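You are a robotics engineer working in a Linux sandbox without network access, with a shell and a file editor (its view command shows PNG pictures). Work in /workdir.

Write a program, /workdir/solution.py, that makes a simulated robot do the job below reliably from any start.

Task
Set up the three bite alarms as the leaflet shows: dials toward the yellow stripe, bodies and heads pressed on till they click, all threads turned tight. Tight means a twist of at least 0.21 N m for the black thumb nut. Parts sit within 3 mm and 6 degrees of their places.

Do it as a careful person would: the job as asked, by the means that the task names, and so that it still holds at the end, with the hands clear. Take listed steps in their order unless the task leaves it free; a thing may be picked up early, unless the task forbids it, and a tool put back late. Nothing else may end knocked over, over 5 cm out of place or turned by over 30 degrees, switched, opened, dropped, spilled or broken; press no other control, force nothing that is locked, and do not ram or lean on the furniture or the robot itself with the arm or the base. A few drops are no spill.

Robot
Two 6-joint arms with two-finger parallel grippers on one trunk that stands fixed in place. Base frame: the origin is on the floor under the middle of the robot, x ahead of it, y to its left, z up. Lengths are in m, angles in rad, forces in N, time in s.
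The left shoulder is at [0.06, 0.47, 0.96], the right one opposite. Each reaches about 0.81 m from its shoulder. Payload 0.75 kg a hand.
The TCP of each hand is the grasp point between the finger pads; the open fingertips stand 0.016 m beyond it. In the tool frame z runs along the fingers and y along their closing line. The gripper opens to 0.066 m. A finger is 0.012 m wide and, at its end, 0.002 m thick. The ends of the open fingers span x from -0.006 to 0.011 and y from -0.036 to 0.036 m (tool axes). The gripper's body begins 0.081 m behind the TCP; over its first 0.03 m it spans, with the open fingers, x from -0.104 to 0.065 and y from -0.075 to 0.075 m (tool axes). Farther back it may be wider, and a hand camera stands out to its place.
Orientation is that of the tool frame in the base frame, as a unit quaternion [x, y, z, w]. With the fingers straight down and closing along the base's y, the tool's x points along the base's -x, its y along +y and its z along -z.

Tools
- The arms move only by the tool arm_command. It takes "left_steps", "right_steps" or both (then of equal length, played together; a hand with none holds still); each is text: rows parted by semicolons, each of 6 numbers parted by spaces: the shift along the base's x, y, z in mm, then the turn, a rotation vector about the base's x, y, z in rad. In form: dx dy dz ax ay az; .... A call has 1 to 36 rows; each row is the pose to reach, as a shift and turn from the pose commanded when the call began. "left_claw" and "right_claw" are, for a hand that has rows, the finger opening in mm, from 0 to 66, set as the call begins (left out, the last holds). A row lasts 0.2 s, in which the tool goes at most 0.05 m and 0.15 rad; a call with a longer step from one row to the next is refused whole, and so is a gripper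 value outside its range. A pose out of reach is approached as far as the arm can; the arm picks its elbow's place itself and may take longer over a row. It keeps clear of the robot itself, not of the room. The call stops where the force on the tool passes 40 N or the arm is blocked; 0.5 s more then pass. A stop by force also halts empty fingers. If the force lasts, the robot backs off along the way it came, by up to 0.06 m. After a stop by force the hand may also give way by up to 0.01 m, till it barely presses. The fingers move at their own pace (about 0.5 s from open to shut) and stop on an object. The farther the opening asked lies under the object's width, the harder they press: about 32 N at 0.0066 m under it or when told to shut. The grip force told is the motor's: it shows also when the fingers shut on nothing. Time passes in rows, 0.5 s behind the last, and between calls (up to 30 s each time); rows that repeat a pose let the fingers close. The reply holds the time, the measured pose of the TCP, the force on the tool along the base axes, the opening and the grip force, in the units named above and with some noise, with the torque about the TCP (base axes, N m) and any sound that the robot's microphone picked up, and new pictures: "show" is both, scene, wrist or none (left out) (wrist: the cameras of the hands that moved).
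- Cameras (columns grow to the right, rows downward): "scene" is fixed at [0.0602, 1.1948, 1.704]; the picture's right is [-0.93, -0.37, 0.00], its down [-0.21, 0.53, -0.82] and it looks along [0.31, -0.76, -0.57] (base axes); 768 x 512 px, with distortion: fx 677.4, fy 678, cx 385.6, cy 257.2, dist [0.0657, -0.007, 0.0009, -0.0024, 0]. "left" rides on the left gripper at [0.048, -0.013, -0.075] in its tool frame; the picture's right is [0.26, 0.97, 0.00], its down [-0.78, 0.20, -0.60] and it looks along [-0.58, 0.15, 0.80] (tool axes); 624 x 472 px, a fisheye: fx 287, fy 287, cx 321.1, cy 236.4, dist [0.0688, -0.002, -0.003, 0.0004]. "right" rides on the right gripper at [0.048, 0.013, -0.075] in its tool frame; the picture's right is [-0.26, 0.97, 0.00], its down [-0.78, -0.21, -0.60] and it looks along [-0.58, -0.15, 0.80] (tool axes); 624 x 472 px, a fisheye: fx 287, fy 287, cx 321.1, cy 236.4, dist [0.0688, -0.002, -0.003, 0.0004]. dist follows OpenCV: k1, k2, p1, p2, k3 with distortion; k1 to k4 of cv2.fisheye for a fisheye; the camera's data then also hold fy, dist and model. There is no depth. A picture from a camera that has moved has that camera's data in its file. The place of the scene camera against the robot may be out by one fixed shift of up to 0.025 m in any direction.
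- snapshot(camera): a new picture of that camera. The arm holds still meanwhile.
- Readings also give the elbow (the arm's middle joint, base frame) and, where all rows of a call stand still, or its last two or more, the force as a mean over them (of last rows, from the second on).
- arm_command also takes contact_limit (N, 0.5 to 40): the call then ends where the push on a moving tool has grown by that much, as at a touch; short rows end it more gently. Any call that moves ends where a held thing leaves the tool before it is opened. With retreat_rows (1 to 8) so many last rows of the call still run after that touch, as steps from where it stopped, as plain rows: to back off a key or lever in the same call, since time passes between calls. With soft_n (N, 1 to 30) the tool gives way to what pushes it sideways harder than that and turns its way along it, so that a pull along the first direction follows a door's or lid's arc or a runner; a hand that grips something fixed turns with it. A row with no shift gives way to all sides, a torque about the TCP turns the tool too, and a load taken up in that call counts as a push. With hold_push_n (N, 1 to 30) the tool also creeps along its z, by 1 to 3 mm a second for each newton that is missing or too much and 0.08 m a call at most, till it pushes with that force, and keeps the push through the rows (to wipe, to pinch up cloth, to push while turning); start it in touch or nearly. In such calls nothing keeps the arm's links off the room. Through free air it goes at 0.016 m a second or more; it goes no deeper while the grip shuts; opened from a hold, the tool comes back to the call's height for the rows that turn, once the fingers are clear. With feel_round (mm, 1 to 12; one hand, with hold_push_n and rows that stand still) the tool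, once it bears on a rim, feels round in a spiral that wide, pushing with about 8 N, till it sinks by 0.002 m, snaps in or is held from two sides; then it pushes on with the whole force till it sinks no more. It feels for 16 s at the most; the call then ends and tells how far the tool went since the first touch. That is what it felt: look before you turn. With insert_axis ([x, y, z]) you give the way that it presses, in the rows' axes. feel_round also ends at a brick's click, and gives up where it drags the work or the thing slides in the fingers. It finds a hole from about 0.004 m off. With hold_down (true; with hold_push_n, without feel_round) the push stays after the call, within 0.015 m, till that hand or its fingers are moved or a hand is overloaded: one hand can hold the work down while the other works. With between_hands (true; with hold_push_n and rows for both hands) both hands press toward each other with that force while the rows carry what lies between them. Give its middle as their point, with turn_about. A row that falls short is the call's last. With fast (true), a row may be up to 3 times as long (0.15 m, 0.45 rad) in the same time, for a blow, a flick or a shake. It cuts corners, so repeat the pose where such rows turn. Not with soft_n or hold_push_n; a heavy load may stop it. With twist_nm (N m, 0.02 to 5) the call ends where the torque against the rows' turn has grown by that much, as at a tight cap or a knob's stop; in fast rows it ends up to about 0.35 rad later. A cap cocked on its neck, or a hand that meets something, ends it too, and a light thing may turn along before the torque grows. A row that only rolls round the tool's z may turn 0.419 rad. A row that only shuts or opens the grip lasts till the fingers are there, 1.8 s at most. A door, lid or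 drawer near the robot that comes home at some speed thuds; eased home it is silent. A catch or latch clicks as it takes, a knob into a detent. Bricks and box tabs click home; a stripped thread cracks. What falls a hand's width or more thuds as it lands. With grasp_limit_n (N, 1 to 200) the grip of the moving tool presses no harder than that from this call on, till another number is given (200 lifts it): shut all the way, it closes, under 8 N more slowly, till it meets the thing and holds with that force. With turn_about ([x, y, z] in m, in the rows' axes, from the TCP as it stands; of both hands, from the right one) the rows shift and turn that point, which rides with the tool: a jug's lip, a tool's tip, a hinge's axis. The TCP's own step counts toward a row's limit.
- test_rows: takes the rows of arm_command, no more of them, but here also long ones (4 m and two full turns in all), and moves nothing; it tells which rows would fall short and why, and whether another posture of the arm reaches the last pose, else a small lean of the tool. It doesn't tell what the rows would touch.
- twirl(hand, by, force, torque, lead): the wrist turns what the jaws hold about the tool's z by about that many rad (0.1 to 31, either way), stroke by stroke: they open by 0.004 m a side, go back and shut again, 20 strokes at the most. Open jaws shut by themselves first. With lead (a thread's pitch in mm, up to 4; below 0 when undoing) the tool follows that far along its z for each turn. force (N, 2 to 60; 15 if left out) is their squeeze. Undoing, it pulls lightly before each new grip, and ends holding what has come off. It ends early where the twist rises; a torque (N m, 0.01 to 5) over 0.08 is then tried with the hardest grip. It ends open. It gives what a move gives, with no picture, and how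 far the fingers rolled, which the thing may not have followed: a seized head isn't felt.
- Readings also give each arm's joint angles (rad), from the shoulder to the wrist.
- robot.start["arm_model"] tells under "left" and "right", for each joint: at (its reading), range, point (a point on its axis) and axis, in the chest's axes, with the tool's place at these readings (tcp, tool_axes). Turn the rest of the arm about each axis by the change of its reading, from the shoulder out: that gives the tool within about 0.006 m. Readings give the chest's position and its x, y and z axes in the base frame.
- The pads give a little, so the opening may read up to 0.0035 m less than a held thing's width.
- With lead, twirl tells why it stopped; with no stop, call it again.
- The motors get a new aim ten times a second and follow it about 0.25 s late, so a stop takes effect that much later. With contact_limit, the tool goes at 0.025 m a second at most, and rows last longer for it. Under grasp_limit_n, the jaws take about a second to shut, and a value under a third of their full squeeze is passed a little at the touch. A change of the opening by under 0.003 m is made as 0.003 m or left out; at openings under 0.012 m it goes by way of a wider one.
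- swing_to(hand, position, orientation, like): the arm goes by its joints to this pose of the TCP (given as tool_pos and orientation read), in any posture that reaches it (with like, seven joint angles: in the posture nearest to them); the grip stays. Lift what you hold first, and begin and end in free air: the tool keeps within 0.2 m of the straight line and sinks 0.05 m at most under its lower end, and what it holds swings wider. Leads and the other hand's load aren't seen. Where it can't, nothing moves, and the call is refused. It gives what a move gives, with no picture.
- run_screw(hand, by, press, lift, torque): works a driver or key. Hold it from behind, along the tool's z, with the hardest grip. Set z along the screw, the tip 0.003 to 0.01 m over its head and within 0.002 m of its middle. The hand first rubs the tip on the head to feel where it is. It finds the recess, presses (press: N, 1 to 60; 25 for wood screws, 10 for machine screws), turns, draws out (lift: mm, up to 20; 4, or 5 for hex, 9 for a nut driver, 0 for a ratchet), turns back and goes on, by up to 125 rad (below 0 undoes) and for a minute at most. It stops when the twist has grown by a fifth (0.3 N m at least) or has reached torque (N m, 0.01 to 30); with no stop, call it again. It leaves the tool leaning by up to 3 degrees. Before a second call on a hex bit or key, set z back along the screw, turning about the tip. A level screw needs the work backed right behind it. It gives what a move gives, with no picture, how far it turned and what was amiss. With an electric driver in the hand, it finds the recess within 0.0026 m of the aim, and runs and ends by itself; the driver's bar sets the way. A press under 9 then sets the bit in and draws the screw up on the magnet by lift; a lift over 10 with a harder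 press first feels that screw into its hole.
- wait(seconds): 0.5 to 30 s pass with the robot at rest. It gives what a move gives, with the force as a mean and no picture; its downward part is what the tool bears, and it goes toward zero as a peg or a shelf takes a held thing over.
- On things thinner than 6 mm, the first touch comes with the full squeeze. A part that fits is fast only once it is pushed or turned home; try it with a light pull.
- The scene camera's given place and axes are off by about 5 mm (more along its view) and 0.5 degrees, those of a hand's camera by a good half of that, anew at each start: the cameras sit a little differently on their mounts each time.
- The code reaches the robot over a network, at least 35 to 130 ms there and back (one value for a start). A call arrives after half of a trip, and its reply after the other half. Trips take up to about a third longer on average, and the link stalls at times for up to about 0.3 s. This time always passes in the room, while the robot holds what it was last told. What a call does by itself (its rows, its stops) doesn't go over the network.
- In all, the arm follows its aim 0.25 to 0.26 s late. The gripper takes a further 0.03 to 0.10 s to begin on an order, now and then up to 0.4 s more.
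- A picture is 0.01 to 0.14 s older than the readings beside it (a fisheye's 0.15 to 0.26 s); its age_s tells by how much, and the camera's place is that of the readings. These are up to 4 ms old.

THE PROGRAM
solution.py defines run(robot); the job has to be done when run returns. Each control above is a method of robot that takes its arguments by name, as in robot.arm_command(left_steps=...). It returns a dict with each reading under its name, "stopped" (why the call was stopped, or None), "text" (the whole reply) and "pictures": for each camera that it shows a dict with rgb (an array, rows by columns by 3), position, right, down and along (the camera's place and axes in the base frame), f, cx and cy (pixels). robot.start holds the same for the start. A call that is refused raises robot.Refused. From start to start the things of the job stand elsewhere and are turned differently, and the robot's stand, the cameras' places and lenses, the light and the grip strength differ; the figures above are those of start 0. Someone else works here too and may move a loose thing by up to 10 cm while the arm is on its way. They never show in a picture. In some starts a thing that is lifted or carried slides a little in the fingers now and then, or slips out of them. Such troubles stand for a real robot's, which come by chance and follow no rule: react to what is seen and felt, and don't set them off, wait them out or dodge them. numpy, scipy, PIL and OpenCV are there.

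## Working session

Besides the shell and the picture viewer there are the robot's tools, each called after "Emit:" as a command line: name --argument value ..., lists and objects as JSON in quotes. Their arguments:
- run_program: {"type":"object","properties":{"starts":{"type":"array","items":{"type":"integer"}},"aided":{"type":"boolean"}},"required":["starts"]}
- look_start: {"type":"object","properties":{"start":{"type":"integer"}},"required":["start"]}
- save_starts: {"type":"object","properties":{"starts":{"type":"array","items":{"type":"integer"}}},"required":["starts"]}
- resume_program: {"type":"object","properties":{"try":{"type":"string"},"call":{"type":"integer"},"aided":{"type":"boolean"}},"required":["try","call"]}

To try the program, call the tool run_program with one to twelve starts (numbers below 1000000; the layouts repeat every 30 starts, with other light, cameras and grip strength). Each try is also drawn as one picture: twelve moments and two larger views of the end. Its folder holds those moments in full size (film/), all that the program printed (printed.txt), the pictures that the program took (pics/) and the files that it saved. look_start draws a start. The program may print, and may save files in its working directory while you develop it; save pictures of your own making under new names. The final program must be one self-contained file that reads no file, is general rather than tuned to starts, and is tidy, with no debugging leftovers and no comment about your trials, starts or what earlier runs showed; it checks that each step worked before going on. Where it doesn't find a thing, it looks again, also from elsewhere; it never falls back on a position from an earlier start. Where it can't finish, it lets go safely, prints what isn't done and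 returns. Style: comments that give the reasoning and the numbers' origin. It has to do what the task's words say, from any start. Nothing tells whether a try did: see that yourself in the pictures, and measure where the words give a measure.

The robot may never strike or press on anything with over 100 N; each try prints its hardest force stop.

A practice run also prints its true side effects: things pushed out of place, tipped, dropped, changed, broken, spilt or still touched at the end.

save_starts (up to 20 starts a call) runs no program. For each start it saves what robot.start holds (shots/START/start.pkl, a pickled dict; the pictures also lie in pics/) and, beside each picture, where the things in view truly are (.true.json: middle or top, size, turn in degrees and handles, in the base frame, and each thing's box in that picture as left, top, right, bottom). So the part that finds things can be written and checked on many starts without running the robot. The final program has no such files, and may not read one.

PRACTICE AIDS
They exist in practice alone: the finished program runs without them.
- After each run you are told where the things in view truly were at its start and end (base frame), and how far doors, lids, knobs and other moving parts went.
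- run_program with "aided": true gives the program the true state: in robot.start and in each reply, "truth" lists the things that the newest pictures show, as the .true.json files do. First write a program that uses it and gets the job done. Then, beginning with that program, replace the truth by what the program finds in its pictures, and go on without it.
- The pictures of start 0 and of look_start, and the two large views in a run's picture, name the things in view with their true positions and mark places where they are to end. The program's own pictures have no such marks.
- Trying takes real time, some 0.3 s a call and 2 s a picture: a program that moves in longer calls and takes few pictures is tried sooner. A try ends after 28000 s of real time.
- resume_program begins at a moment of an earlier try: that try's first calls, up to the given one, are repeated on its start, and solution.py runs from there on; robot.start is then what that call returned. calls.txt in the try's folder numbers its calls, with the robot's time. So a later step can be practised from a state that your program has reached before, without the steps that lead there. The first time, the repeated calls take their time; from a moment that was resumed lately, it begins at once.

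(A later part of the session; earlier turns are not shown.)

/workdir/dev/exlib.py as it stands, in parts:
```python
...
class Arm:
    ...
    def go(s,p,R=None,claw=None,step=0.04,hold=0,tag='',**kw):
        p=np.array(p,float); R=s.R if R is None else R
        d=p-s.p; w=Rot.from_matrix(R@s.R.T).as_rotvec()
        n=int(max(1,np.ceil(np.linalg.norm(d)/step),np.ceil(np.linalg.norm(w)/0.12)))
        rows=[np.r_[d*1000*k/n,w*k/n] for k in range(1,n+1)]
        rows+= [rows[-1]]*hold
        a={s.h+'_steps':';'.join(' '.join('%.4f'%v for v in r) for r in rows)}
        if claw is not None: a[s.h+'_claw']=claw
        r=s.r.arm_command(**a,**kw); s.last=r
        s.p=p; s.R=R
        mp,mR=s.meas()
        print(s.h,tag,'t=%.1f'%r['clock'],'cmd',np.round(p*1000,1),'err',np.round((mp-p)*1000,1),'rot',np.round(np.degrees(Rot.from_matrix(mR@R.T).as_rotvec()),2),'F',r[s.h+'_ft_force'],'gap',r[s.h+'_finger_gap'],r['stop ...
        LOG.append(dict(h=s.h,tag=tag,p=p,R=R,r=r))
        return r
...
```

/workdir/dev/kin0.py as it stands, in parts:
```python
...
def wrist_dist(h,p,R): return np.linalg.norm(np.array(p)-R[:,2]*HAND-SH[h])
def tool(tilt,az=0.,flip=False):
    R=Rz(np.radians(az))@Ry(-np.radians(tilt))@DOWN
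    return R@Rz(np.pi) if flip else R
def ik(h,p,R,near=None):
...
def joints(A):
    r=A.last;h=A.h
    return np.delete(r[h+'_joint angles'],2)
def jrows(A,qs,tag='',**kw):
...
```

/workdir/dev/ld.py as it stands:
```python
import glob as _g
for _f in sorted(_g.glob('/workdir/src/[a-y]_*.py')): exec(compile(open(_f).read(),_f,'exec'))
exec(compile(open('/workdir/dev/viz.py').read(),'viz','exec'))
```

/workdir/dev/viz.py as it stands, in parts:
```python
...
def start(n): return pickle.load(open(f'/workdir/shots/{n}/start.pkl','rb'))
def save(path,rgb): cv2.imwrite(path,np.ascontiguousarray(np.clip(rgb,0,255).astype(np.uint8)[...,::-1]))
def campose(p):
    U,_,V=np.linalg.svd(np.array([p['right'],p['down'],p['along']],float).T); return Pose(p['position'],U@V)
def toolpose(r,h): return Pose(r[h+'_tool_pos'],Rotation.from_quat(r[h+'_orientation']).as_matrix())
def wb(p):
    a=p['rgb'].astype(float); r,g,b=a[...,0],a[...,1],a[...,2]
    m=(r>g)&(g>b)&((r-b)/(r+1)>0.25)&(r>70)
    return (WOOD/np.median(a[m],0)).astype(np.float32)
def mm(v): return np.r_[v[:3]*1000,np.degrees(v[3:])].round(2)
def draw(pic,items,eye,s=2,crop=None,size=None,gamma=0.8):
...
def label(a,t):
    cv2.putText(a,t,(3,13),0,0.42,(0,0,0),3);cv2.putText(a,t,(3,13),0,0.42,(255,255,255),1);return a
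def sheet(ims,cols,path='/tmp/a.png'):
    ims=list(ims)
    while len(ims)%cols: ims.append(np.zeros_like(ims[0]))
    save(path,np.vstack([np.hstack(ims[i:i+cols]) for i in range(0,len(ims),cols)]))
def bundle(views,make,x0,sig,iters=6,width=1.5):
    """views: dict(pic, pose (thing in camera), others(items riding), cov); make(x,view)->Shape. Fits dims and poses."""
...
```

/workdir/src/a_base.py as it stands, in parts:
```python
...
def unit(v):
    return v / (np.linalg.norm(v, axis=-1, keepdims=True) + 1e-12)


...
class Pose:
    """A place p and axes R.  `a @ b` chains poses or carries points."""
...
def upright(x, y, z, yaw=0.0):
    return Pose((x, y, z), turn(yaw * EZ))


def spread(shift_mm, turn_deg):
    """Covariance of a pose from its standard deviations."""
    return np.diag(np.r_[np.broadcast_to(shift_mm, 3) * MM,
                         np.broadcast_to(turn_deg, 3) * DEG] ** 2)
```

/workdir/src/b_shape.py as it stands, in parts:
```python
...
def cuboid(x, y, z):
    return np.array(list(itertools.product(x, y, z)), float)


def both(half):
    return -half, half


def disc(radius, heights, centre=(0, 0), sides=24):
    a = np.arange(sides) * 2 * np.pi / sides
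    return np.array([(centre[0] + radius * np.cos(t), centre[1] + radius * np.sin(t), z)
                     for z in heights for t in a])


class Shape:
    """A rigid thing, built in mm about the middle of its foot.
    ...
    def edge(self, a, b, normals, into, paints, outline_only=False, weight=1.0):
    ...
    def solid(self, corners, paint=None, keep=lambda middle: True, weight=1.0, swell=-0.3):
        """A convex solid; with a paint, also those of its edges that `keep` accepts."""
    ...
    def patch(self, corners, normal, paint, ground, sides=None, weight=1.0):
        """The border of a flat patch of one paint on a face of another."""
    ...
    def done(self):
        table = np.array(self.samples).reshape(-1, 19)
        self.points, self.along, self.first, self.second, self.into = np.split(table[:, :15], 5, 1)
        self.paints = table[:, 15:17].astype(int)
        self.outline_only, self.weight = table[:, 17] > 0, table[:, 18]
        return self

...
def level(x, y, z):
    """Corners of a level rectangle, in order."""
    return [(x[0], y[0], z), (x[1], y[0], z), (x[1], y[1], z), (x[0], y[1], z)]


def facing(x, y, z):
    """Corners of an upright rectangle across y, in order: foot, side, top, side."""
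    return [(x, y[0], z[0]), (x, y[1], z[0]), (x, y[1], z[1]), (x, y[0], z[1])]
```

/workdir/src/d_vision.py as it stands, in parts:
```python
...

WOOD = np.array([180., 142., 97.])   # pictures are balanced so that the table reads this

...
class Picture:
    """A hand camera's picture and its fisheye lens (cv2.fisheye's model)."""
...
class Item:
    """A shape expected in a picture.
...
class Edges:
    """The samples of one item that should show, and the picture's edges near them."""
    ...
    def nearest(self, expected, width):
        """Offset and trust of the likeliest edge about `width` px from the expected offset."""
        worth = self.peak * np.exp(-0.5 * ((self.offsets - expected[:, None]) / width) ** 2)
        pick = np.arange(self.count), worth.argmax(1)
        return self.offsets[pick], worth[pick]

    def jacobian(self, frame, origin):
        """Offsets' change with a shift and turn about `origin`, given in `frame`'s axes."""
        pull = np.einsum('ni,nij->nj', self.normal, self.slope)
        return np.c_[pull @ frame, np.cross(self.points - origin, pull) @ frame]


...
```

View /tmp/a.png

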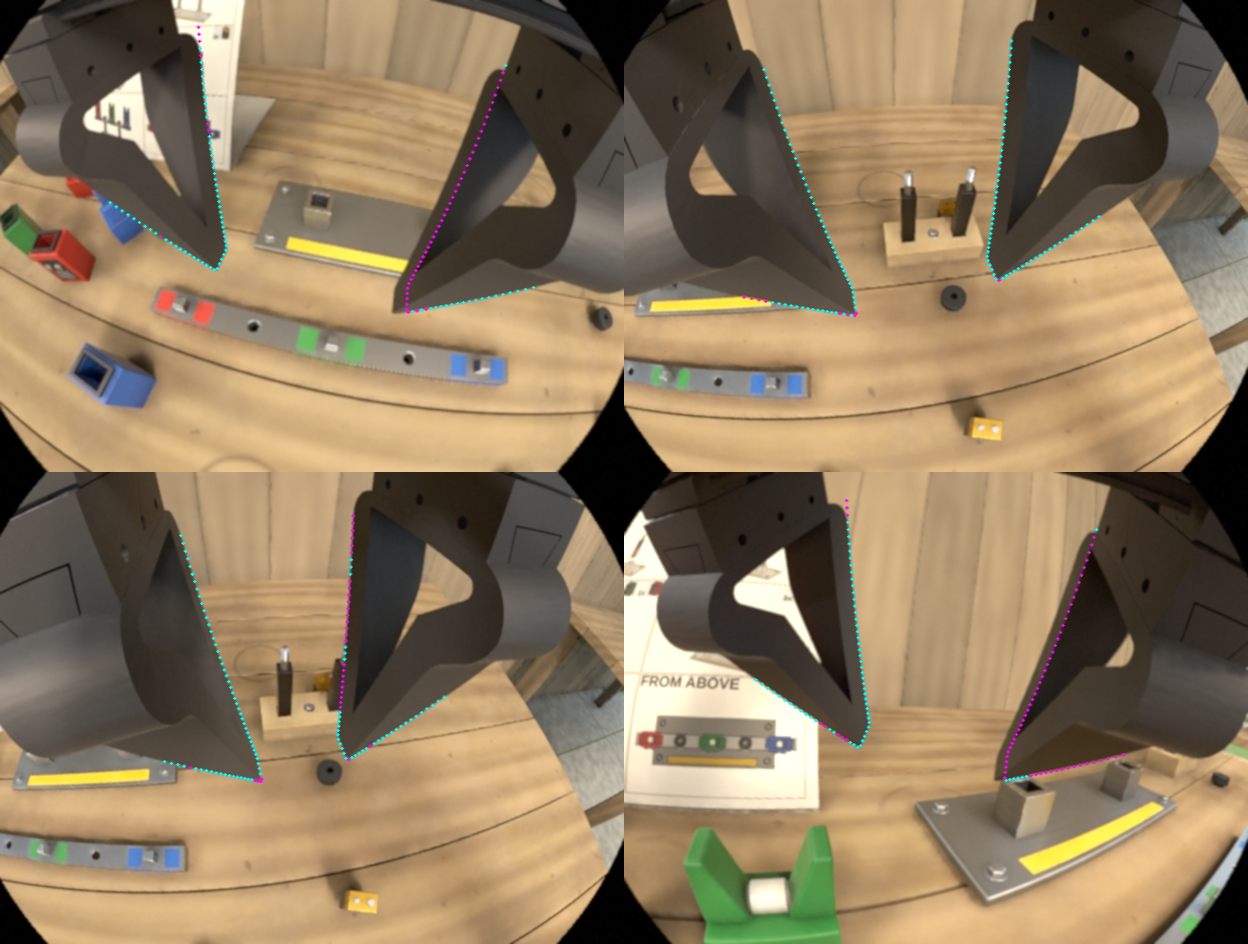

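```bash
cd /workdir; cat > /tmp/t.py <<'EOF'
exec(open('/workdir/dev/ld.py').read())
L=pickle.load(open('/workdir/runs/004_start0/log.pkl','rb'))
def make(x,v):
    g=v['gap']*500; ax,bx,az,ay,cx,cy,ox,oy=x
    S=Shape(2.)
    for s in(-1,1):
        m=lambda p:np.array([p[0],s*(g+p[1]),p[2]])
        A,B,C,O=m((ax,ay,az)),m((bx,ay,az)),m((cx,cy,-55)),m((ox,oy,-42))
        A2=m((ax,ay+1.5,az))
        c=(A+B+C+O)/4
        for k,(a,b) in enumerate(((A+(B-A)*.15,B+(A-B)*.15),(B+(C-B)*.04,B+(C-B)*.9),(A2+(O-A2)*0.05,A2+(O-A2)*0.6))):
            n=unit(np.array([48,0,-75.])-a)
            S.edge(a,b,(n,-n),unit(c-(a+b)/2) if k<2 else unit(C-O),('black','black'),weight=3 if k==0 else 1)
    return S.done()
x0=np.array([10,-0.2,15,0.2,-24.4,7.3,21.9,27])
views=[]
def add(r,h,name):
    p=r['pictures'][h];g=r[h+'_finger_gap']
    v=dict(pic=Picture(p,wb(p)),cov=spread(3,0.3),gap=g,key=g,h=h,reach=5,name=name)
    nom=campose(p).inv@toolpose(r,h);best=None;S=make(x0,v)
    for d in(-8,-4,0,4,8):
        it=Item(S,nom+[0,0,d*MM],spread(3,.3),True);fit(v['pic'],[it],reach=18)
        if best is None or it.match>best.match: best=it
    v['pose']=best.pose;v['nom']=nom;views.append(v)
for l in L:
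    if l['tag']=='claw' or l is L[0] or l is L[-12]:
        if l['r'][l['h']+'_finger_gap']>0.025: add(l['r'],l['h'],'run')
for n in range(30):
    for h in('left','right'): add(start(n),h,n)
x=x0
for k in range(3):
    x,s=bundle(views,make,x,1,iters=3)
    D=np.array([mm(v['pose'].inv-v['nom'].inv) for v in views if v['name']!='run' and v['item'].match>.5])
    print(x,len(D),D.mean(0),D.std(0))
for v in views[:15]: print(v['name'],v['h'],v['gap'],mm(v['pose'].inv-v['nom'].inv),round(v['item'].match,2))
sheet([draw(v['pic'],v['items'],Pose(),1) for v in [views[0],views[3],views[7],views[12]]],2)
EOF
time python3 /tmp/t.py
```

```text
[  9.94  -0.22  15.12   0.29 -24.46   7.24  21.96  27.04] 59 [ 2.82 -0.01 -1.47 -0.09 -0.7  -0.02] [2.13 1.76 2.68 0.24 0.18 0.28]
[  9.92  -0.24  15.2    0.33 -24.48   7.27  21.97  27.09] 59 [ 2.84 -0.01 -1.51 -0.09 -0.69 -0.02] [2.13 1.77 2.68 0.23 0.19 0.28]
[  9.91  -0.27  15.29   0.36 -24.51   7.3   21.98  27.11] 59 [ 2.86 -0.01 -1.53 -0.09 -0.69 -0.02] [2.13 1.77 2.69 0.23 0.19 0.28]
run left 0.066 [ 4.57  0.74 -4.03 -0.13 -0.67 -0.15] 0.68
run right 0.066 [ 1.68 -1.23  1.24 -0.   -0.7   0.07] 0.77
run right 0.05 [ 2.05 -1.17  1.    0.04 -0.65  0.12] 0.73
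run right 0.04 [ 1.61 -1.4   0.52 -0.01 -0.59  0.13] 0.68
run right 0.03 [ 2.24 -0.9  -0.35 -0.03 -0.58  0.24] 0.58
run left 0.066 [ 4.53  0.44 -3.52 -0.3  -0.64 -0.34] 0.65
run left 0.05 [ 4.73  0.4  -3.97 -0.27 -0.65 -0.47] 0.59
run left 0.04 [ 5.11  0.81 -4.51 -0.22 -0.62 -0.28] 0.54
run left 0.03 [ 5.23  0.48 -5.14 -0.35 -0.53 -0.41] 0.5
0 left 0.066 [ 4.38  0.91 -4.29 -0.19 -0.45 -0.26] 0.81
0 right 0.066 [ 2.02 -1.35  1.36  0.03 -0.72 -0.04] 0.66
1 left 0.066 [-0.75  0.88  4.26 -0.28 -0.52 -0.05] 0.88
1 right 0.066 [ 1.6   0.91  1.37  0.32 -0.58  0.28] 0.7
2 left 0.0659 [ 3.29 -3.13  1.   -0.31 -0.87 -0.07] 0.82
2 right 0.0659 [ 1.6  -0.14  0.24 -0.11 -0.77  0.29] 0.57
real	0m11.753s
user	0m10.726s
sys	0m0.784s
```

```bash
cd /workdir; python3 - <<'EOF'
s=open('/tmp/t.py').read()
s=s[:s.index('x=x0\n')]+'''
G={}
NOM={'left':Pose((.048,-.0128,-.075),campose(dict(position=[0,0,0],right=[.2565,.9666,0],down=[-.7755,.2055,-.5967],along=[-.5767,.1535,.8024])).R),
'right':Pose((.048,.0128,-.075),campose(dict(position=[0,0,0],right=[-.2565,.9666,0],down=[-.7755,-.2055,-.5967],along=[-.5767,-.1535,.8024])).R)}
for v in views:
    k=(0 if v['name']=='run' else v['name'],v['h']); g=G.setdefault(k,dict(views=[],pose=v['pose'],nom=NOM[v['h']].inv)); g['views'].append(v)
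x=x0.copy(); W=np.linalg.inv(spread(2.5,.25))
for it in range(10):
    H=np.eye(8)/25;g=np.zeros(8);keep=[]
    for k,grp in G.items():
        A=W.copy();B=np.zeros((6,8));b=-W@(grp['pose']-grp['nom']);Hx=np.zeros((8,8));gx=np.zeros(8)
        for v in grp['views']:
            S=[make(x,v)]+[make(x+1e-4*e,v) for e in np.eye(8)]
            item=Item(S[0],grp['pose'],None,True);e=Edges(v['pic'],item,Pose(),[item],6);v['items']=[item]
            from scipy.spatial import cKDTree
            idx=cKDTree(S[0].points).query(item.pose.inv@e.points)[1]
            pull=np.einsum('ni,nij->nj',e.normal,e.slope)@item.pose.R
            Jx=np.array([((s.points[idx]-S[0].points[idx])*pull).sum(1)/1e-4 for s in S[1:]]).T
            Jp=e.jacobian(np.eye(3),item.pose.p); o,w=e.nearest(np.zeros(e.count),3 if it<5 else 1.5); v['m']=w.mean(); v['rms']=np.sqrt((w*o*o).sum()/w.sum()); w=w*e.weight*4
            A+=Jp.T@(Jp*w[:,None]);B+=Jp.T@(Jx*w[:,None]);b+=Jp.T@(w*o);Hx+=Jx.T@(Jx*w[:,None]);gx+=Jx.T@(w*o)
        H+=Hx-B.T@np.linalg.solve(A,B);g+=gx-B.T@np.linalg.solve(A,b);keep.append((grp,A,B,b))
    dx=np.linalg.solve(H,g);x+=dx
    for grp,A,B,b in keep: grp['pose']=grp['pose']+np.linalg.solve(A,b-B@dx)
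D=np.array([mm(g['pose'].inv-g['nom'].inv) for g in G.values()])
print(x,np.sqrt(np.diag(np.linalg.inv(H))),D.mean(0),D.std(0),np.abs(D).max(0))
print([(v['gap'],round(v['m'],2),round(v['rms'],2)) for v in views[:11]], min(v['m'] for v in views))
print(D[:2])
sheet([draw(v['pic'],v['items'],Pose(),1) for v in [views[0],views[4]]],2)
'''
open('/tmp/t.py','w').write(s)
EOF
time python3 /tmp/t.py
```

```text
[  8.29  -1.77  16.47   0.01 -27.15   6.98  19.81  27.41] [0.32 0.32 0.34 0.03 0.36 0.06 0.35 0.39] [ 0.    0.03  0.02 -0.09 -0.   -0.01] [2.08 1.61 2.48 0.17 0.14 0.23] [4.4  5.19 6.71 0.39 0.36 1.18]
[(0.066, np.float64(0.68), np.float64(0.29)), (0.066, np.float64(0.76), np.float64(0.17)), (0.05, np.float64(0.72), np.float64(0.17)), (0.04, np.float64(0.67), np.float64(0.17)), (0.03, np.float64(0.57), np.float64(0.23)), (0.066, np.float64(0.65), np.float64(0.24)), (0.05, np.float64(0.59), np.float64(0.24)), (0.04, np.float64(0.53), np.float64(0.17)), (0.03, np.float64(0.5), np.float64(0.16)), (0.066, np.float64(0.81), np.float64(0.25)), (0.066, np.float64(0.63), np.float64(0.12))] 0.4445204023237534
[[ 2.41  0.47 -1.73 -0.13  0.08 -0.25]
 [-1.42 -1.81  2.14 -0.02  0.11 -0.07]]
real	0m23.390s
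user	0m22.028s
sys	0m0.660s
```

```bash
cd /workdir; cat > src/c_things.py <<'EOF'
def finger_shape(gap):
    """Both fingers in the tool frame: their outline against the room, and what they hide."""
    shape = Shape()
    for side in (-1, 1):
        def placed(*corners):
            return np.array([(x, side * (gap / 2 / MM + y), z) for x, y, z in corners])

        front, back, heel, outer, knuckle = placed(
            (8.3, 0, 16.5), (-1.8, 0, 16.5), (-27.2, 7, -55), (8.3, 1.5, 16.5), (19.8, 27.4, -42))
        inside = (front + back + heel + knuckle) / 4
        for a, b, part, weight in ((front, back, (0.15, 0.85), 3), (back, heel, (0.04, 0.9), 1),
                                   (outer, knuckle, (0.05, 0.6), 1)):
            normal = unit(np.array([48, 0, -75]) - a)
            shape.edge(a + part[0] * (b - a), a + part[1] * (b - a), (normal, -normal),
                       unit(inside - (a + b) / 2), ('black', 'black'), weight=weight)
    return shape.done()


def finger_solids(gap):
    shape = Shape()
    for side in (-1, 1):
        for corners in FINGER:
            shape.solid(np.array([(x, side * (gap / 2 / MM + y), z) for x, y, z in corners]), swell=0.6)
    return shape.done()


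FINGER = (
    ((8.3, 0, 16.5), (-1.8, 0, 16.5), (8.3, 1.5, 16.5), (-1.8, 1.5, 16.5), (-28.5, 7.3, -58),
     (18, 6, -40), (19.8, 27.4, -42), (-20, 28, -58)),
    ((21, 6.3, -42), (25, 7, -48), (23, 7.6, -56), (18, 8, -62), (-28.5, 7.3, -58), (-20, 28, -58),
     (21, 31, -42), (25, 31, -48), (23, 31, -56), (18, 31, -62)),
    tuple(map(tuple, cuboid((-23, 18.5), (7.8, 31), (-85, -58)))))
EOF
cat > dev/data.py <<'EOF'
def calib(p,r,h):
    pic=Picture(p,wb(p));nom=campose(p).inv@toolpose(r,h);best=None;S=finger_shape(r[h+'_finger_gap'])
    for d in(-8,-4,0,4,8):
        it=Item(S,nom+[0,0,d*MM],spread(3,.3),True);fit(pic,[it],reach=18)
        if best is None or it.match>best.match: best=it
    return best.pose.inv
def loadviews(runs,st=0):
    s=start(st);M={h:calib(s['pictures'][h],s,h) for h in('left','right')};B={h:wb(s['pictures'][h]) for h in M};V=[]
    for run in runs:
        for k,l in enumerate(pickle.load(open(f'/workdir/runs/{run}/log.pkl','rb'))):
            r=l['r']
            for h,p in r.get('pictures',{}).items():
                if h=='scene' or (l['tag']=='claw' and h=='right'): continue
                V.append(dict(pic=Picture(p,B[h]),h=h,eye=toolpose(r,h)@M[h],mount=M[h],tool=toolpose(r,h),q=np.delete(r[h+'_joint angles'],2),r=r,name=f'{run[:3]}.{k}',
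                  others=[Item(finger_solids(r[h+'_finger_gap']),M[h].inv,None,True,False)]))
    return V
def acquire(v,S,pose,sig=(8,3),reach=30,others=True):
    best=None
    for rz in(-3,0,3):
      for dz in (-8,0,8):
        it=Item(S,pose); e=v['eye']+np.r_[v['eye'].R[:,2]*dz*MM,v['eye'].R[:,2]*rz*DEG]
        eye,_=fit(v['pic'],[it]+v['others'],e,spread(*sig),reach)
        if best is None or it.match*it.seen**.5>best[0].match*best[0].seen**.5: best=it,eye
    return best
EOF
cat > /tmp/t.py <<'EOF'
exec(open('/workdir/dev/ld.py').read());exec(open('/workdir/dev/data.py').read())
V=loadviews(['003_start0','004_start0'])
def make(x,v=None):
    hx,hy,s0,s1,sy,w,top,hole,cx,gap,th=x
    S=Shape(4.)
    S.solid(cuboid(both(hx),both(hy),(6-th,6)),'metal',lambda m:m[2]<6-th+.1 or m[0]>hx-1 and m[2]>5.9,0.5)
    S.patch(level((s0,s1),both(sy),6),EZ,'yellow','metal')
    S.spacing=2.5
    for s in(-1,1):
        S.solid(cuboid((cx-w,cx+w),(s*gap-w,s*gap+w),(6,top)),'metal')
        S.patch(level((cx-hole,cx+hole),(s*gap-hole,s*gap+hole),top),EZ,'black','metal',weight=.5)
    return S.done()
x0=[50,120,-45,-30,90,14,42,9,0,70,6]
P=upright(.59,.05,.74);views=[]
for v in V:
    it,eye=acquire(v,make(x0),P)
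    if it.seen>50: 
        v['pose']=eye.inv@P;v['cov']=spread(8,3);v['reach']=6;views.append(v)
x,s=bundle(views,make,x0,[3,3,3,3,3,3,5,3,.01,.01,3],iters=6,width=2.5);print(x,s)
x,s=bundle(views,make,x,[3,3,3,3,3,3,5,3,.01,.01,3],iters=3);print(x,s)
for v in views: print(v['name'],v['h'][0],round(v['item'].match,2),int(v['item'].seen),mm(P@v['pose'].inv@v['mount'].inv-v['tool']).round(1),end=';')
views.sort(key=lambda v:-v['item'].seen)
sheet([label(draw(v['pic'],v['items'],Pose(),1.2),v['name']) for v in views[:4]],2)
EOF
time python3 /tmp/t.py | sed 's/  */ /g'
```

```text
[ 49.54 123.39 -45.67 -30.91 95.18 13.75 37.53 8.09 0. 70. 8.25] [0.08 0.13 0.05 0.05 0.08 0.02 0.05 0.05 0.01 0.01 0.11]
[ 49.64 123.37 -45.65 -30.88 95.18 13.78 37.57 8.09 0. 70. 8.16] [0.08 0.14 0.06 0.05 0.09 0.02 0.05 0.05 0.01 0.01 0.11]
003.0 l 0.64 234 [-13.4 -13.1 -0.2 -2.5 0.6 -2.5];003.1 l 0.63 91 [-18.4 -9. 17.2 0.5 0.9 -2.2];003.2 l 0.58 115 [ 3.2 26.1 -22.8 -7.6 1.6 -4. ];003.3 l 0.6 111 [-6.6 12.1 -5.5 -4.5 0.2 -3.6];003.4 l 0.59 116 [ 1.8 -1.3 14.3 -2.3 -0.6 -1.3];003.5 l 0.62 194 [ 4.6 13.9 -1.4 -3. 3.1 -2. ];003.7 l 0.82 75 [ 8.6 -5.1 -22.7 -3.4 -1.9 -1.4];003.11 l 0.74 243 [-3.2 13.6 -3. -1. 1.4 -1.4];003.12 l 0.78 168 [-6.8 -2.8 6. -1.7 1.4 -1.9];003.13 l 0.82 133 [12.6 -0.8 -6.2 -1.4 1.2 -1. ];003.14 l 0.79 185 [ 1.4 17.4 -1. -1.2 1.5 -0.9];003.16 r 0.9 94 [ -8.2 -4.3 -14. -1. -3.1 4.9];003.17 r 0.73 146 [-7.8 -1.6 8. -1.6 -0.2 4.4];003.19 r 0.7 131 [ 5.6 -6. -5.6 -0.9 -1.6 5.4];003.22 r 0.76 169 [-1.9 -1.6 -6. -0.7 -1.9 5. ];004.0 l 0.76 168 [-5.1 2.3 -3.5 -1. 1.1 -1.6];004.1 l 0.74 323 [-2.3 4. -1.6 -0.7 0.8 -1.3];004.2 l 0.73 264 [-2.1 4. -1.2 -1.2 0.9 -1.3];004.3 l 0.68 250 [-0.2 7.7 -4.1 -0. 1.3 -0.2];004.4 l 0.62 305 [-0.5 5.4 -1.6 -0.8 0.5 -1.4];004.5 l 0.72 289 [ 3.7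 10.8 -4. 0.8 0.6 0.9];004.6 l 0.65 326 [ 8.1 14.2 -3.5 0.8 -0.8 2. ];004.7 l 0.74 103 [ 1.5 11.4 -4.4 0.5 1.2 0.2];004.62 l 0.79 291 [-2. 3. -0.8 -1.5 1.4 -1.8];004.63 l 0.8 296 [-0.8 2.5 0.4 -1.5 1.4 -1.4];004.64 l 0.69 149 [ 5.8 9.3 -5.4 0.4 0.8 0.2];004.65 l 0.72 186 [ 7.1 11.9 -2.6 1.3 0.1 1.6];004.67 l 0.72 130 [-1.2 -2.9 -6.1 -1.3 0.3 -0.1];004.68 l 0.72 139 [-1.3 -3.2 -1. -2.4 0.5 -0.4];004.69 l 0.72 130 [-0.3 -1. -5. -1.6 0.6 -0.3];004.71 l 0.66 253 [10. 11. -2. 1. -1.7 1.7];004.73 l 0.55 261 [17.6 5.7 -0.9 -1.2 -3.2 0.8];004.76 l 0.62 69 [ 4.9 8. -11.7 -1.7 2.2 -1.4];004.78 l 0.78 231 [ 1.4 5.2 -1.4 0.2 0.5 -0.8];004.80 r 0.87 95 [ -4.2 3.2 -16.6 -0.9 -2.7 5.3];004.81 r 0.72 95 [-5.9 4.8 1.5 -4. -1.4 4.3];004.91 r 0.78 287 [-3.3 1.9 -1.8 -3. -2.7 4.5];004.92 r 0.67 323 [-3.5 2.9 -1.9 -3.7 -3. 4.1];004.93 r 0.71 169 [-2.2 4.2 -0.2 -4.3 -1.8 3.6];004.94 r 0.91 58 [-8.7 8.4 -9.4 -1.7 -3.2 4.7];004.100 l 0.74 280 [ 1.3 5.2 -1.6 -0.5 0.3 -0.2];004.101 l 0.73 323 [ 1. 5.1 -1.4 -0.5 0.2 -0.1];004.102 l 0.73 337 [ 1.3 5.1 -1.9 -0.6 0.3 -0.2];004.103 l 0.72 337 [ 1.3 5.1 -1.8 -0.6 0.3 -0.4];004.104 l 0.72 336 [ 1.2 5.3 -1.9 -0.5 0.3 -0.2];004.105 l 0.72 337 [ 1.4 4.7 -2.1 -0.7 0.2 -0.3];
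real	0m25.959s
user	0m36.801s
sys	0m1.212s
```

View /tmp/a.png

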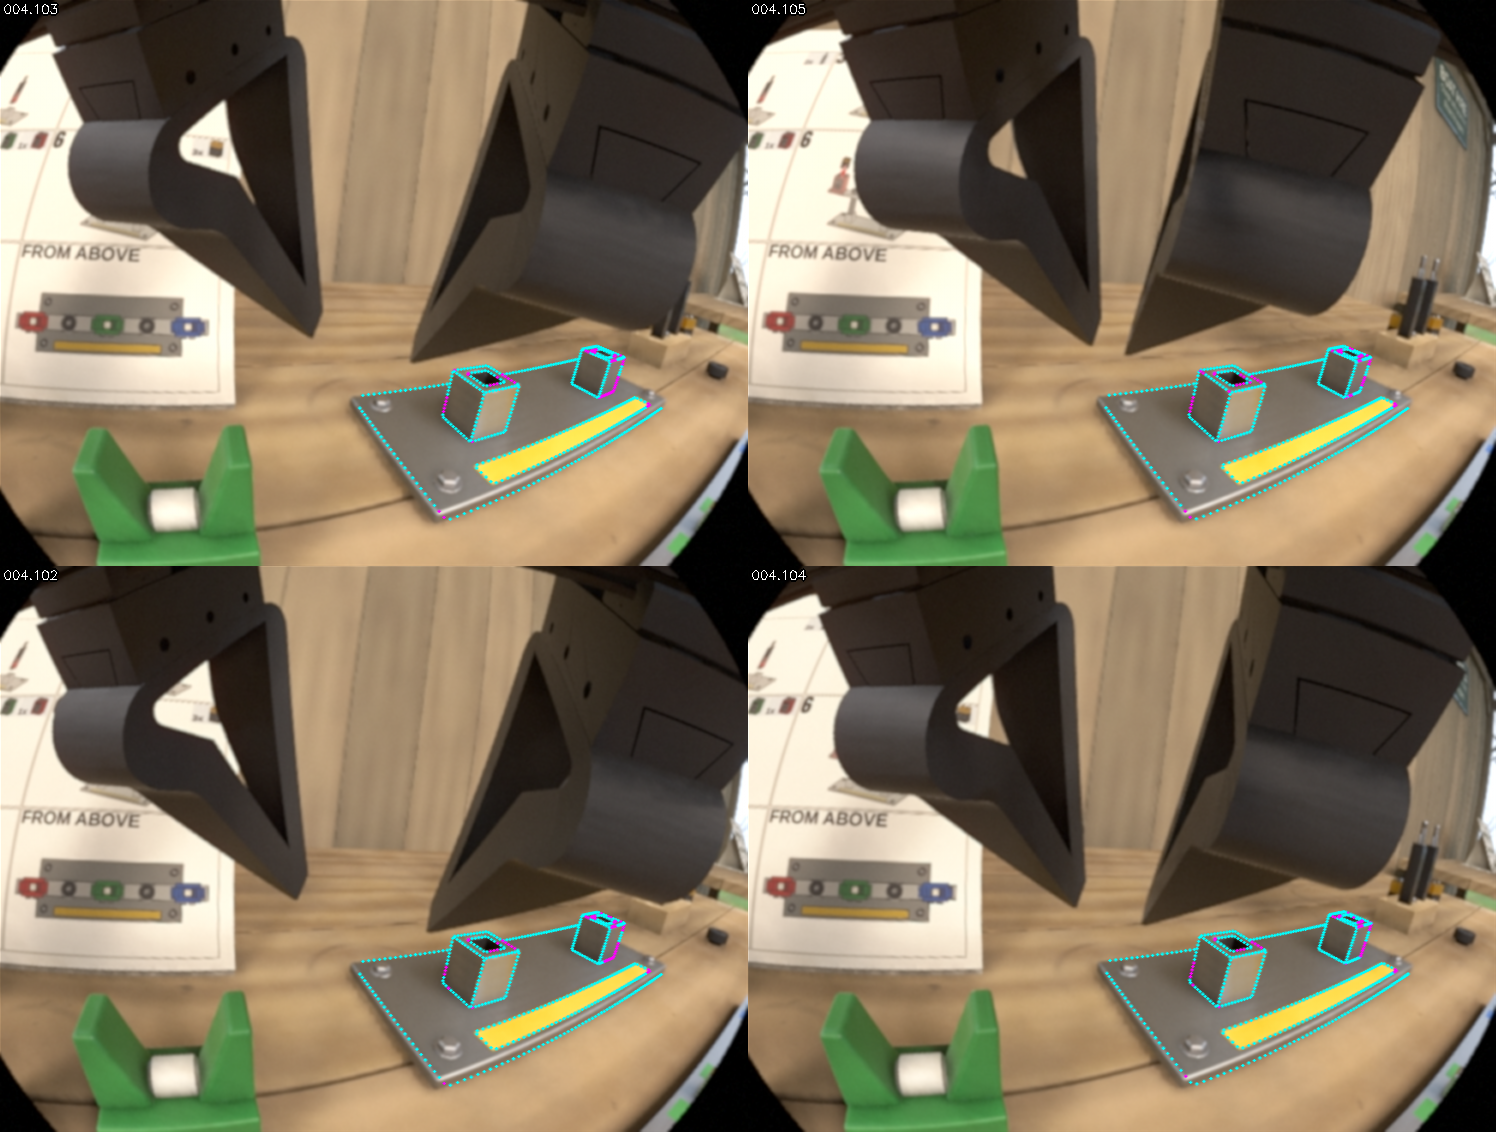

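```bash
cd /workdir; cat > dev/fitparts.py <<'EOF'
exec(open('/workdir/dev/ld.py').read());exec(open('/workdir/dev/data.py').read())
import sys
V=loadviews(['003_start0','004_start0'])
def bar(x,v=None):
    hl,hw,th,peg,pw,hole,hr,p0,p1,py,sz0,sz1,sl=x
    S=Shape(3.)
    S.solid(cuboid(both(hw),both(hl),(0,th)),'metal',weight=.7)
    for c,y in(('red',peg),('green',0),('blue',-peg)):
        for s in(-1,1):
            S.patch(level(both(py),(y+s*p0,y+s*p1),th),EZ,c,'metal')
            S.patch(facing(s*hw,(y-sl,y+sl),(sz0,sz1)),s*EX,c,'metal')
        S.solid(cuboid(both(pw),(y-pw,y+pw),(th,27)),'metal',weight=.5)
    for s in(-1,1): S.patch(disc(hr,[th],(0,s*hole),10),EZ,'black','metal')
    return S.done()
def body(x,v):
    c=v['key'];hx,hy,h,cx,cy,top,ix,iy,fy,f0,f1=x
    S=Shape(2.)
    S.solid(cuboid(both(hx),both(hy),(0,h)),c)
    S.solid(cuboid(both(cx),both(cy),(h,top)),'black',lambda m:m[2]>top-.1,weight=.5)
    S.patch(level(both(cx),both(cy),h),EZ,'black',c,weight=.5)
    S.patch(level(both(ix),both(iy),top),EZ,'any','black',weight=.3)
    S.patch(facing(-hx,both(fy),(f0,f1)),-EX,'black',c)
    return S.done()
def head(x,v):
    c=v['key'];hx,hy,h,ex0,ex1,y0,y1,y2,y3,top=x
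    S=Shape(2.)
    S.solid(cuboid(both(hx),both(hy),(0,h)),c)
    for s in(-1,1):
        S.solid(np.r_[cuboid(both(ex0),(s*y0,s*y1),[h]),cuboid(both(ex1),(s*y2,s*y3),[top])],c,lambda m:m[2]>h+.1)
    S.solid(cuboid(both(6),both(7),(h,h+13)))
    return S.done()
def bat(x,v):
    hx,hy,h,band,foot=x
    S=Shape(2.)
    S.solid(cuboid(both(hx),both(hy),(band,h)),'orange',lambda m:m[2]>band+.1)
    S.solid(cuboid(both(hx),both(hy),(foot,band)),'black',lambda m:foot+.1<m[2]<band-.1)
    for s in(-1,1):
        S.patch(facing(s*hx,both(hy),(foot,band)),s*EX,'black','orange',sides=(0,2))
        for z,d in((band,-1),(foot,1)): S.edge((-hx,s*hy,z),(hx,s*hy,z),(s*EY,s*EY),d*EZ,('black','orange'))
    return S.done()
def nut(x,v):
    r,z0,z1,hr=x
    S=Shape(2.)
    S.solid(disc(r,(z0,z1)),'black')
    S.patch(disc(hr,[z1],sides=10),EZ,'black','black',weight=.3)
    return S.done()
def block(x,v):
    hx,hy,h,w,sh,r,top=x
    S=Shape(3.)
    S.solid(cuboid(both(hx),both(hy),(0,h)),'any',weight=.5)
    for s in(-1,1):
        S.solid(cuboid(both(w),(s*32-w,s*32+w),(h,sh)),'black')
        S.solid(disc(r,(sh,top),(0,s*32),16),'any',lambda m:m[2]>sh+1,weight=.5)
    return S.done()
def U(x,y,yaw): return upright(x,y,.74,(yaw+90)*DEG)
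T=dict(bar=(bar,[175,13,12,143,6,71,4.5,12,29,11,1,11,29],[.01,2,3,3,3,3,3,3,3,3,3,3,3],[(None,U(.456,.081,-90))]),
 body=(body,[16,22,61,12.5,18,66,9.5,14,15,10,50],[1,.01,3,3,3,2,3,3,3,8,8],[('red',U(.459,.381,-72)),('green',U(.469,.481,-116)),('blue',U(.372,.25,-97))]),
 head=(head,[16,22,30,11,8,7,21,16,22,60],[1,.01,4,3,3,3,3,3,3,1],[('red',U(.577,.453,-70)),('green',U(.541,.275,-89)),('blue',U(.531,.347,-122))]),
 bat=(bat,[8.8,13.1,45,29,2],[1,.01,3,3,2],[(0,U(.384,-.256,-110)),(0,U(.617,-.39,-111))]),
 nut=(nut,[15,4,17,4],[.01,3,1,1],[(0,U(.34,-.107,-90)),(0,U(.529,-.26,-90))]),
 block=(block,[22,55,26,8,106,4,134],[4,4,4,1,4,1,3],[(0,U(.61,-.25,-90))]))
ims=[]
for name in sys.argv[1:]:
    make,x0,sig,inst=T[name];views=[]
    for v in V:
        for key,P in inst:
            S=make(x0,dict(key=key))
            if np.linalg.norm(v['eye'].p-P.p)>(.2 if name not in('bar','block') else .3): continue
            e=Edges(v['pic'],Item(S,P),v['eye'],v['others']+[Item(S,P)],4)
            if not e.count or e.weight.sum()<25: continue
            it,eye=acquire(v,S,P,(8,2))
            if it.seen>25 and it.match>.35: views.append(dict(v,pose=eye.inv@P,cov=spread(8,2),reach=6,key=key,min=.35))
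    x,s=bundle(views,make,x0,sig,iters=5,width=3)
    x,s=bundle(views,make,x,sig,iters=3);print(name,len(views),x,s,np.round([v['item'].match for v in views],2))
    views.sort(key=lambda v:-v['item'].seen*v['item'].match)
    ims+=[label(draw(v['pic'],v['items'],Pose(),crop=0,size=400),v['name']) for v in views[:3:2]]
sheet(ims,4)
EOF
time python3 dev/fitparts.py bar body head bat nut block| sed 's/  */ /g'
```

```text
bar 21 [175. 13.15 13.81 140.56 5.26 70.12 4.93 12.95 29.21 10.08 1.46 12.17 30.13] [0.01 0.02 0.06 0.09 0.04 0.09 0.06 0.04 0.04 0.04 0.08 0.07 0.08] [0.57 0.53 0.75 0.59 0.58 0.54 0.57 0.54 0.62 0.53 0.77 0.81 0.56 0.55 0.57 0.57 0.59 0.49 0.55 0.7 0.8 ]
body 2 [15.93 22. 62.07 12.54 17.61 66.26 9.47 13.34 15. 10. 50. ] [0.09 0.01 1.58 0.11 0.18 1.59 0.15 0.18 3. 8. 8. ] [0.58 0.46]
head 10 [15.97 22. 32.39 8.07 8.62 5.36 21.99 16.92 21.74 60.05] [0.06 0.01 0.2 0.09 0.07 0.08 0.07 0.05 0.06 0.23] [0.69 0.65 0.58 0.62 0.62 0.63 0.62 0.62 0.63 0.64]
bat 3 [ 8.66 13.1 44.53 29.12 2.2 ] [0.09 0.01 1.44 1.46 1.43] [0.46 0.5 0.38]
nut 5 [15. 4.99 16.89 4.41] [0.01 0.95 0.92 0.15] [0.51 0.46 0.4 0.64 0.77]
block 3 [ 19.88 52.28 29.65 7.55 106.9 3.8 133.47] [0.37 0.63 0.3 0.07 0.42 0.15 0.53] [0.44 0.32 0.44]
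real	0m41.297s
user	0m54.712s
sys	0m0.980s
```

View /tmp/a.png

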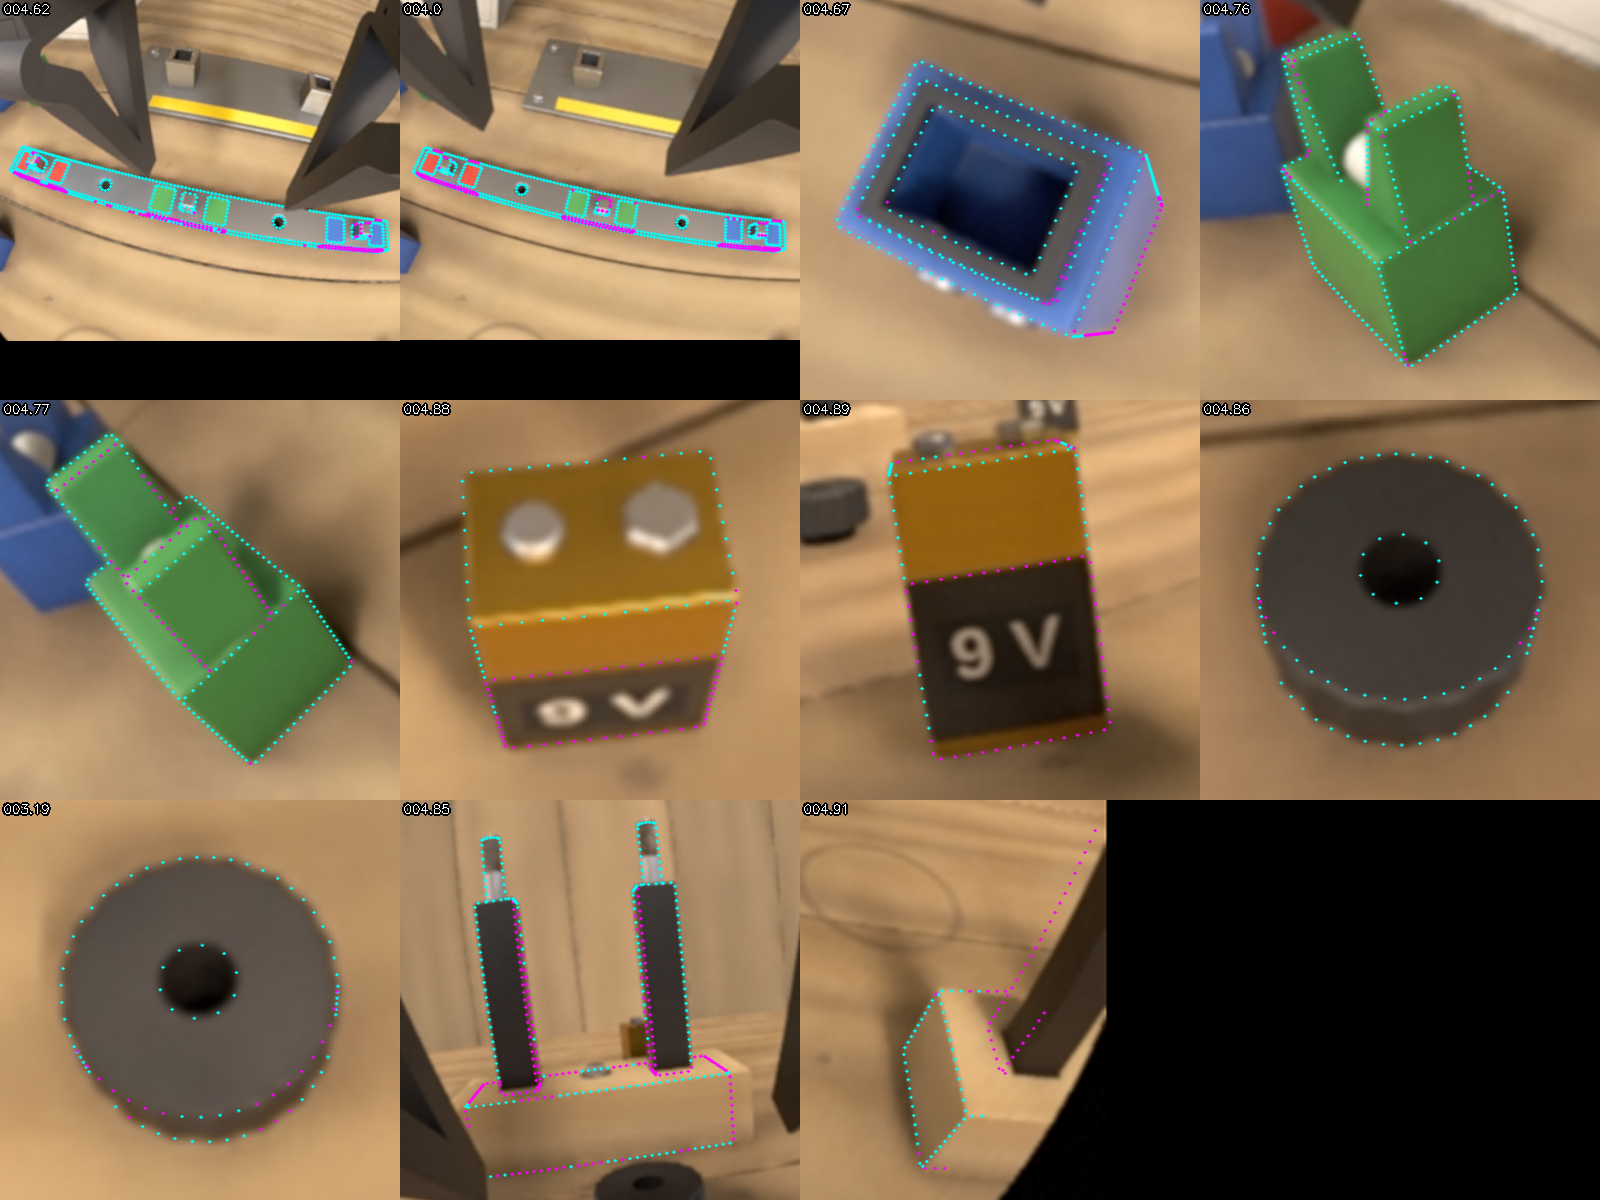

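```bash
cd /workdir; cat >> src/c_things.py <<'EOF'


def plate_shape():
    shape = Shape(4.0)
    shape.solid(cuboid(both(49.7), both(123.5), (0, 8)), 'metal',
                lambda m: m[2] < 0.1 or (m[0] > 49 and m[2] > 7.9), weight=0.4)
    shape.patch(level((-45.7, -30.9), both(95.2), 8), EZ, 'yellow', 'metal')
    shape.spacing = 2.5
    for y in both(70):
        shape.solid(cuboid(both(13.8), (y - 13.8, y + 13.8), (8, 39.6)), 'metal')
        shape.patch(level(both(8.2), (y - 8.2, y + 8.2), 39.6), EZ, 'black', 'metal', weight=0.4)
    return shape.done()


def bar_shape():
    shape = Shape(3.0)
    shape.solid(cuboid(both(13), both(174.5), (0, 13.8)), 'metal', weight=0.5)
    for colour, y in (('red', 140), ('green', 0), ('blue', -140)):
        for side in (-1, 1):
            shape.patch(level(both(10), (y + side * 13, y + side * 29.1), 13.8), EZ, colour, 'metal')
            shape.patch(facing(side * 13, (y - 30, y + 30), (1.5, 12.1)), side * EX, colour, 'metal')
        shape.solid(cuboid(both(5.25), (y - 5.25, y + 5.25), (13.8, 27)), 'metal', weight=0.4)
    for y in both(70):
        shape.patch(disc(4.9, [13.8], (0, y), 10), EZ, 'black', 'metal')
    return shape.done()
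EOF
cat > dev/ex4.py <<'EOF'
def run(robot):
    L=Arm(robot,'left'); R=Arm(robot,'right')
    def G(A,p,tilt,az,show='wrist',**k):
        T=tool(tilt,az); d=wrist_dist(A.h,p,T)
        if d>0.598: print('skip',p,tilt,az,d); return
        A.go(p,T,show=show,hold=2,**k)
    for A,s in((L,1),(R,-1)):
        y=lambda v:0.05+s*v
        G(A,[0.42,y(0.12),0.96],0,0,show='none')
        for p,t,a in [([.45,y(.1),.88],0,0),([.46,y(.05),.88],0,-30*s),([.47,y(.15),.86],0,-60*s),([.54,y(.12),.86],15,-30*s),([.53,y(.10),.86],20,20*s),
          ([.52,y(.07),.85],35,0),([.53,y(.07),.85],55,0),([.50,y(.07),.85],55,20*s),([.52,y(.07),.85],40,-50*s),([.46,y(.02),.85],50,-10*s),([.54,y(.05),.86],50,-10*s),
          ([.42,y(.1),.87],30,0),([.38,y(.05),.87],20,0),([.38,y(.15),.87],20,-40*s),([.45,y(.1),.95],10,0),([.54,y(.07),.85],45,0)]:
            G(A,p,t,a)
        if A is L:
            q0=ik('left',A.p,A.R,joints(A))
            for j in(0,1,2,4):
                st=[0.002,0.008,0.004,0,0.003][j]
                for d in [1,2,3,4,5,6,5,4,3,2,1,0,-1,-2,-3,-4,-5,-6,-3,0]:
                    q=q0.copy();q[j]+=d*st;jrows(A,[q,q],tag='j%d'%j,show='wrist' if j in(0,4) else 'none')
        G(A,[0.40,s*.35,1.0],0,0,show='none')
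    save()
EOF
cat dev/exlib.py dev/kin0.py dev/ex4.py | sed "s/^        print(s.h,tag,/        if r['stopped']: print(s.h,tag,/" > solution.py
```

```text
(no output)
```

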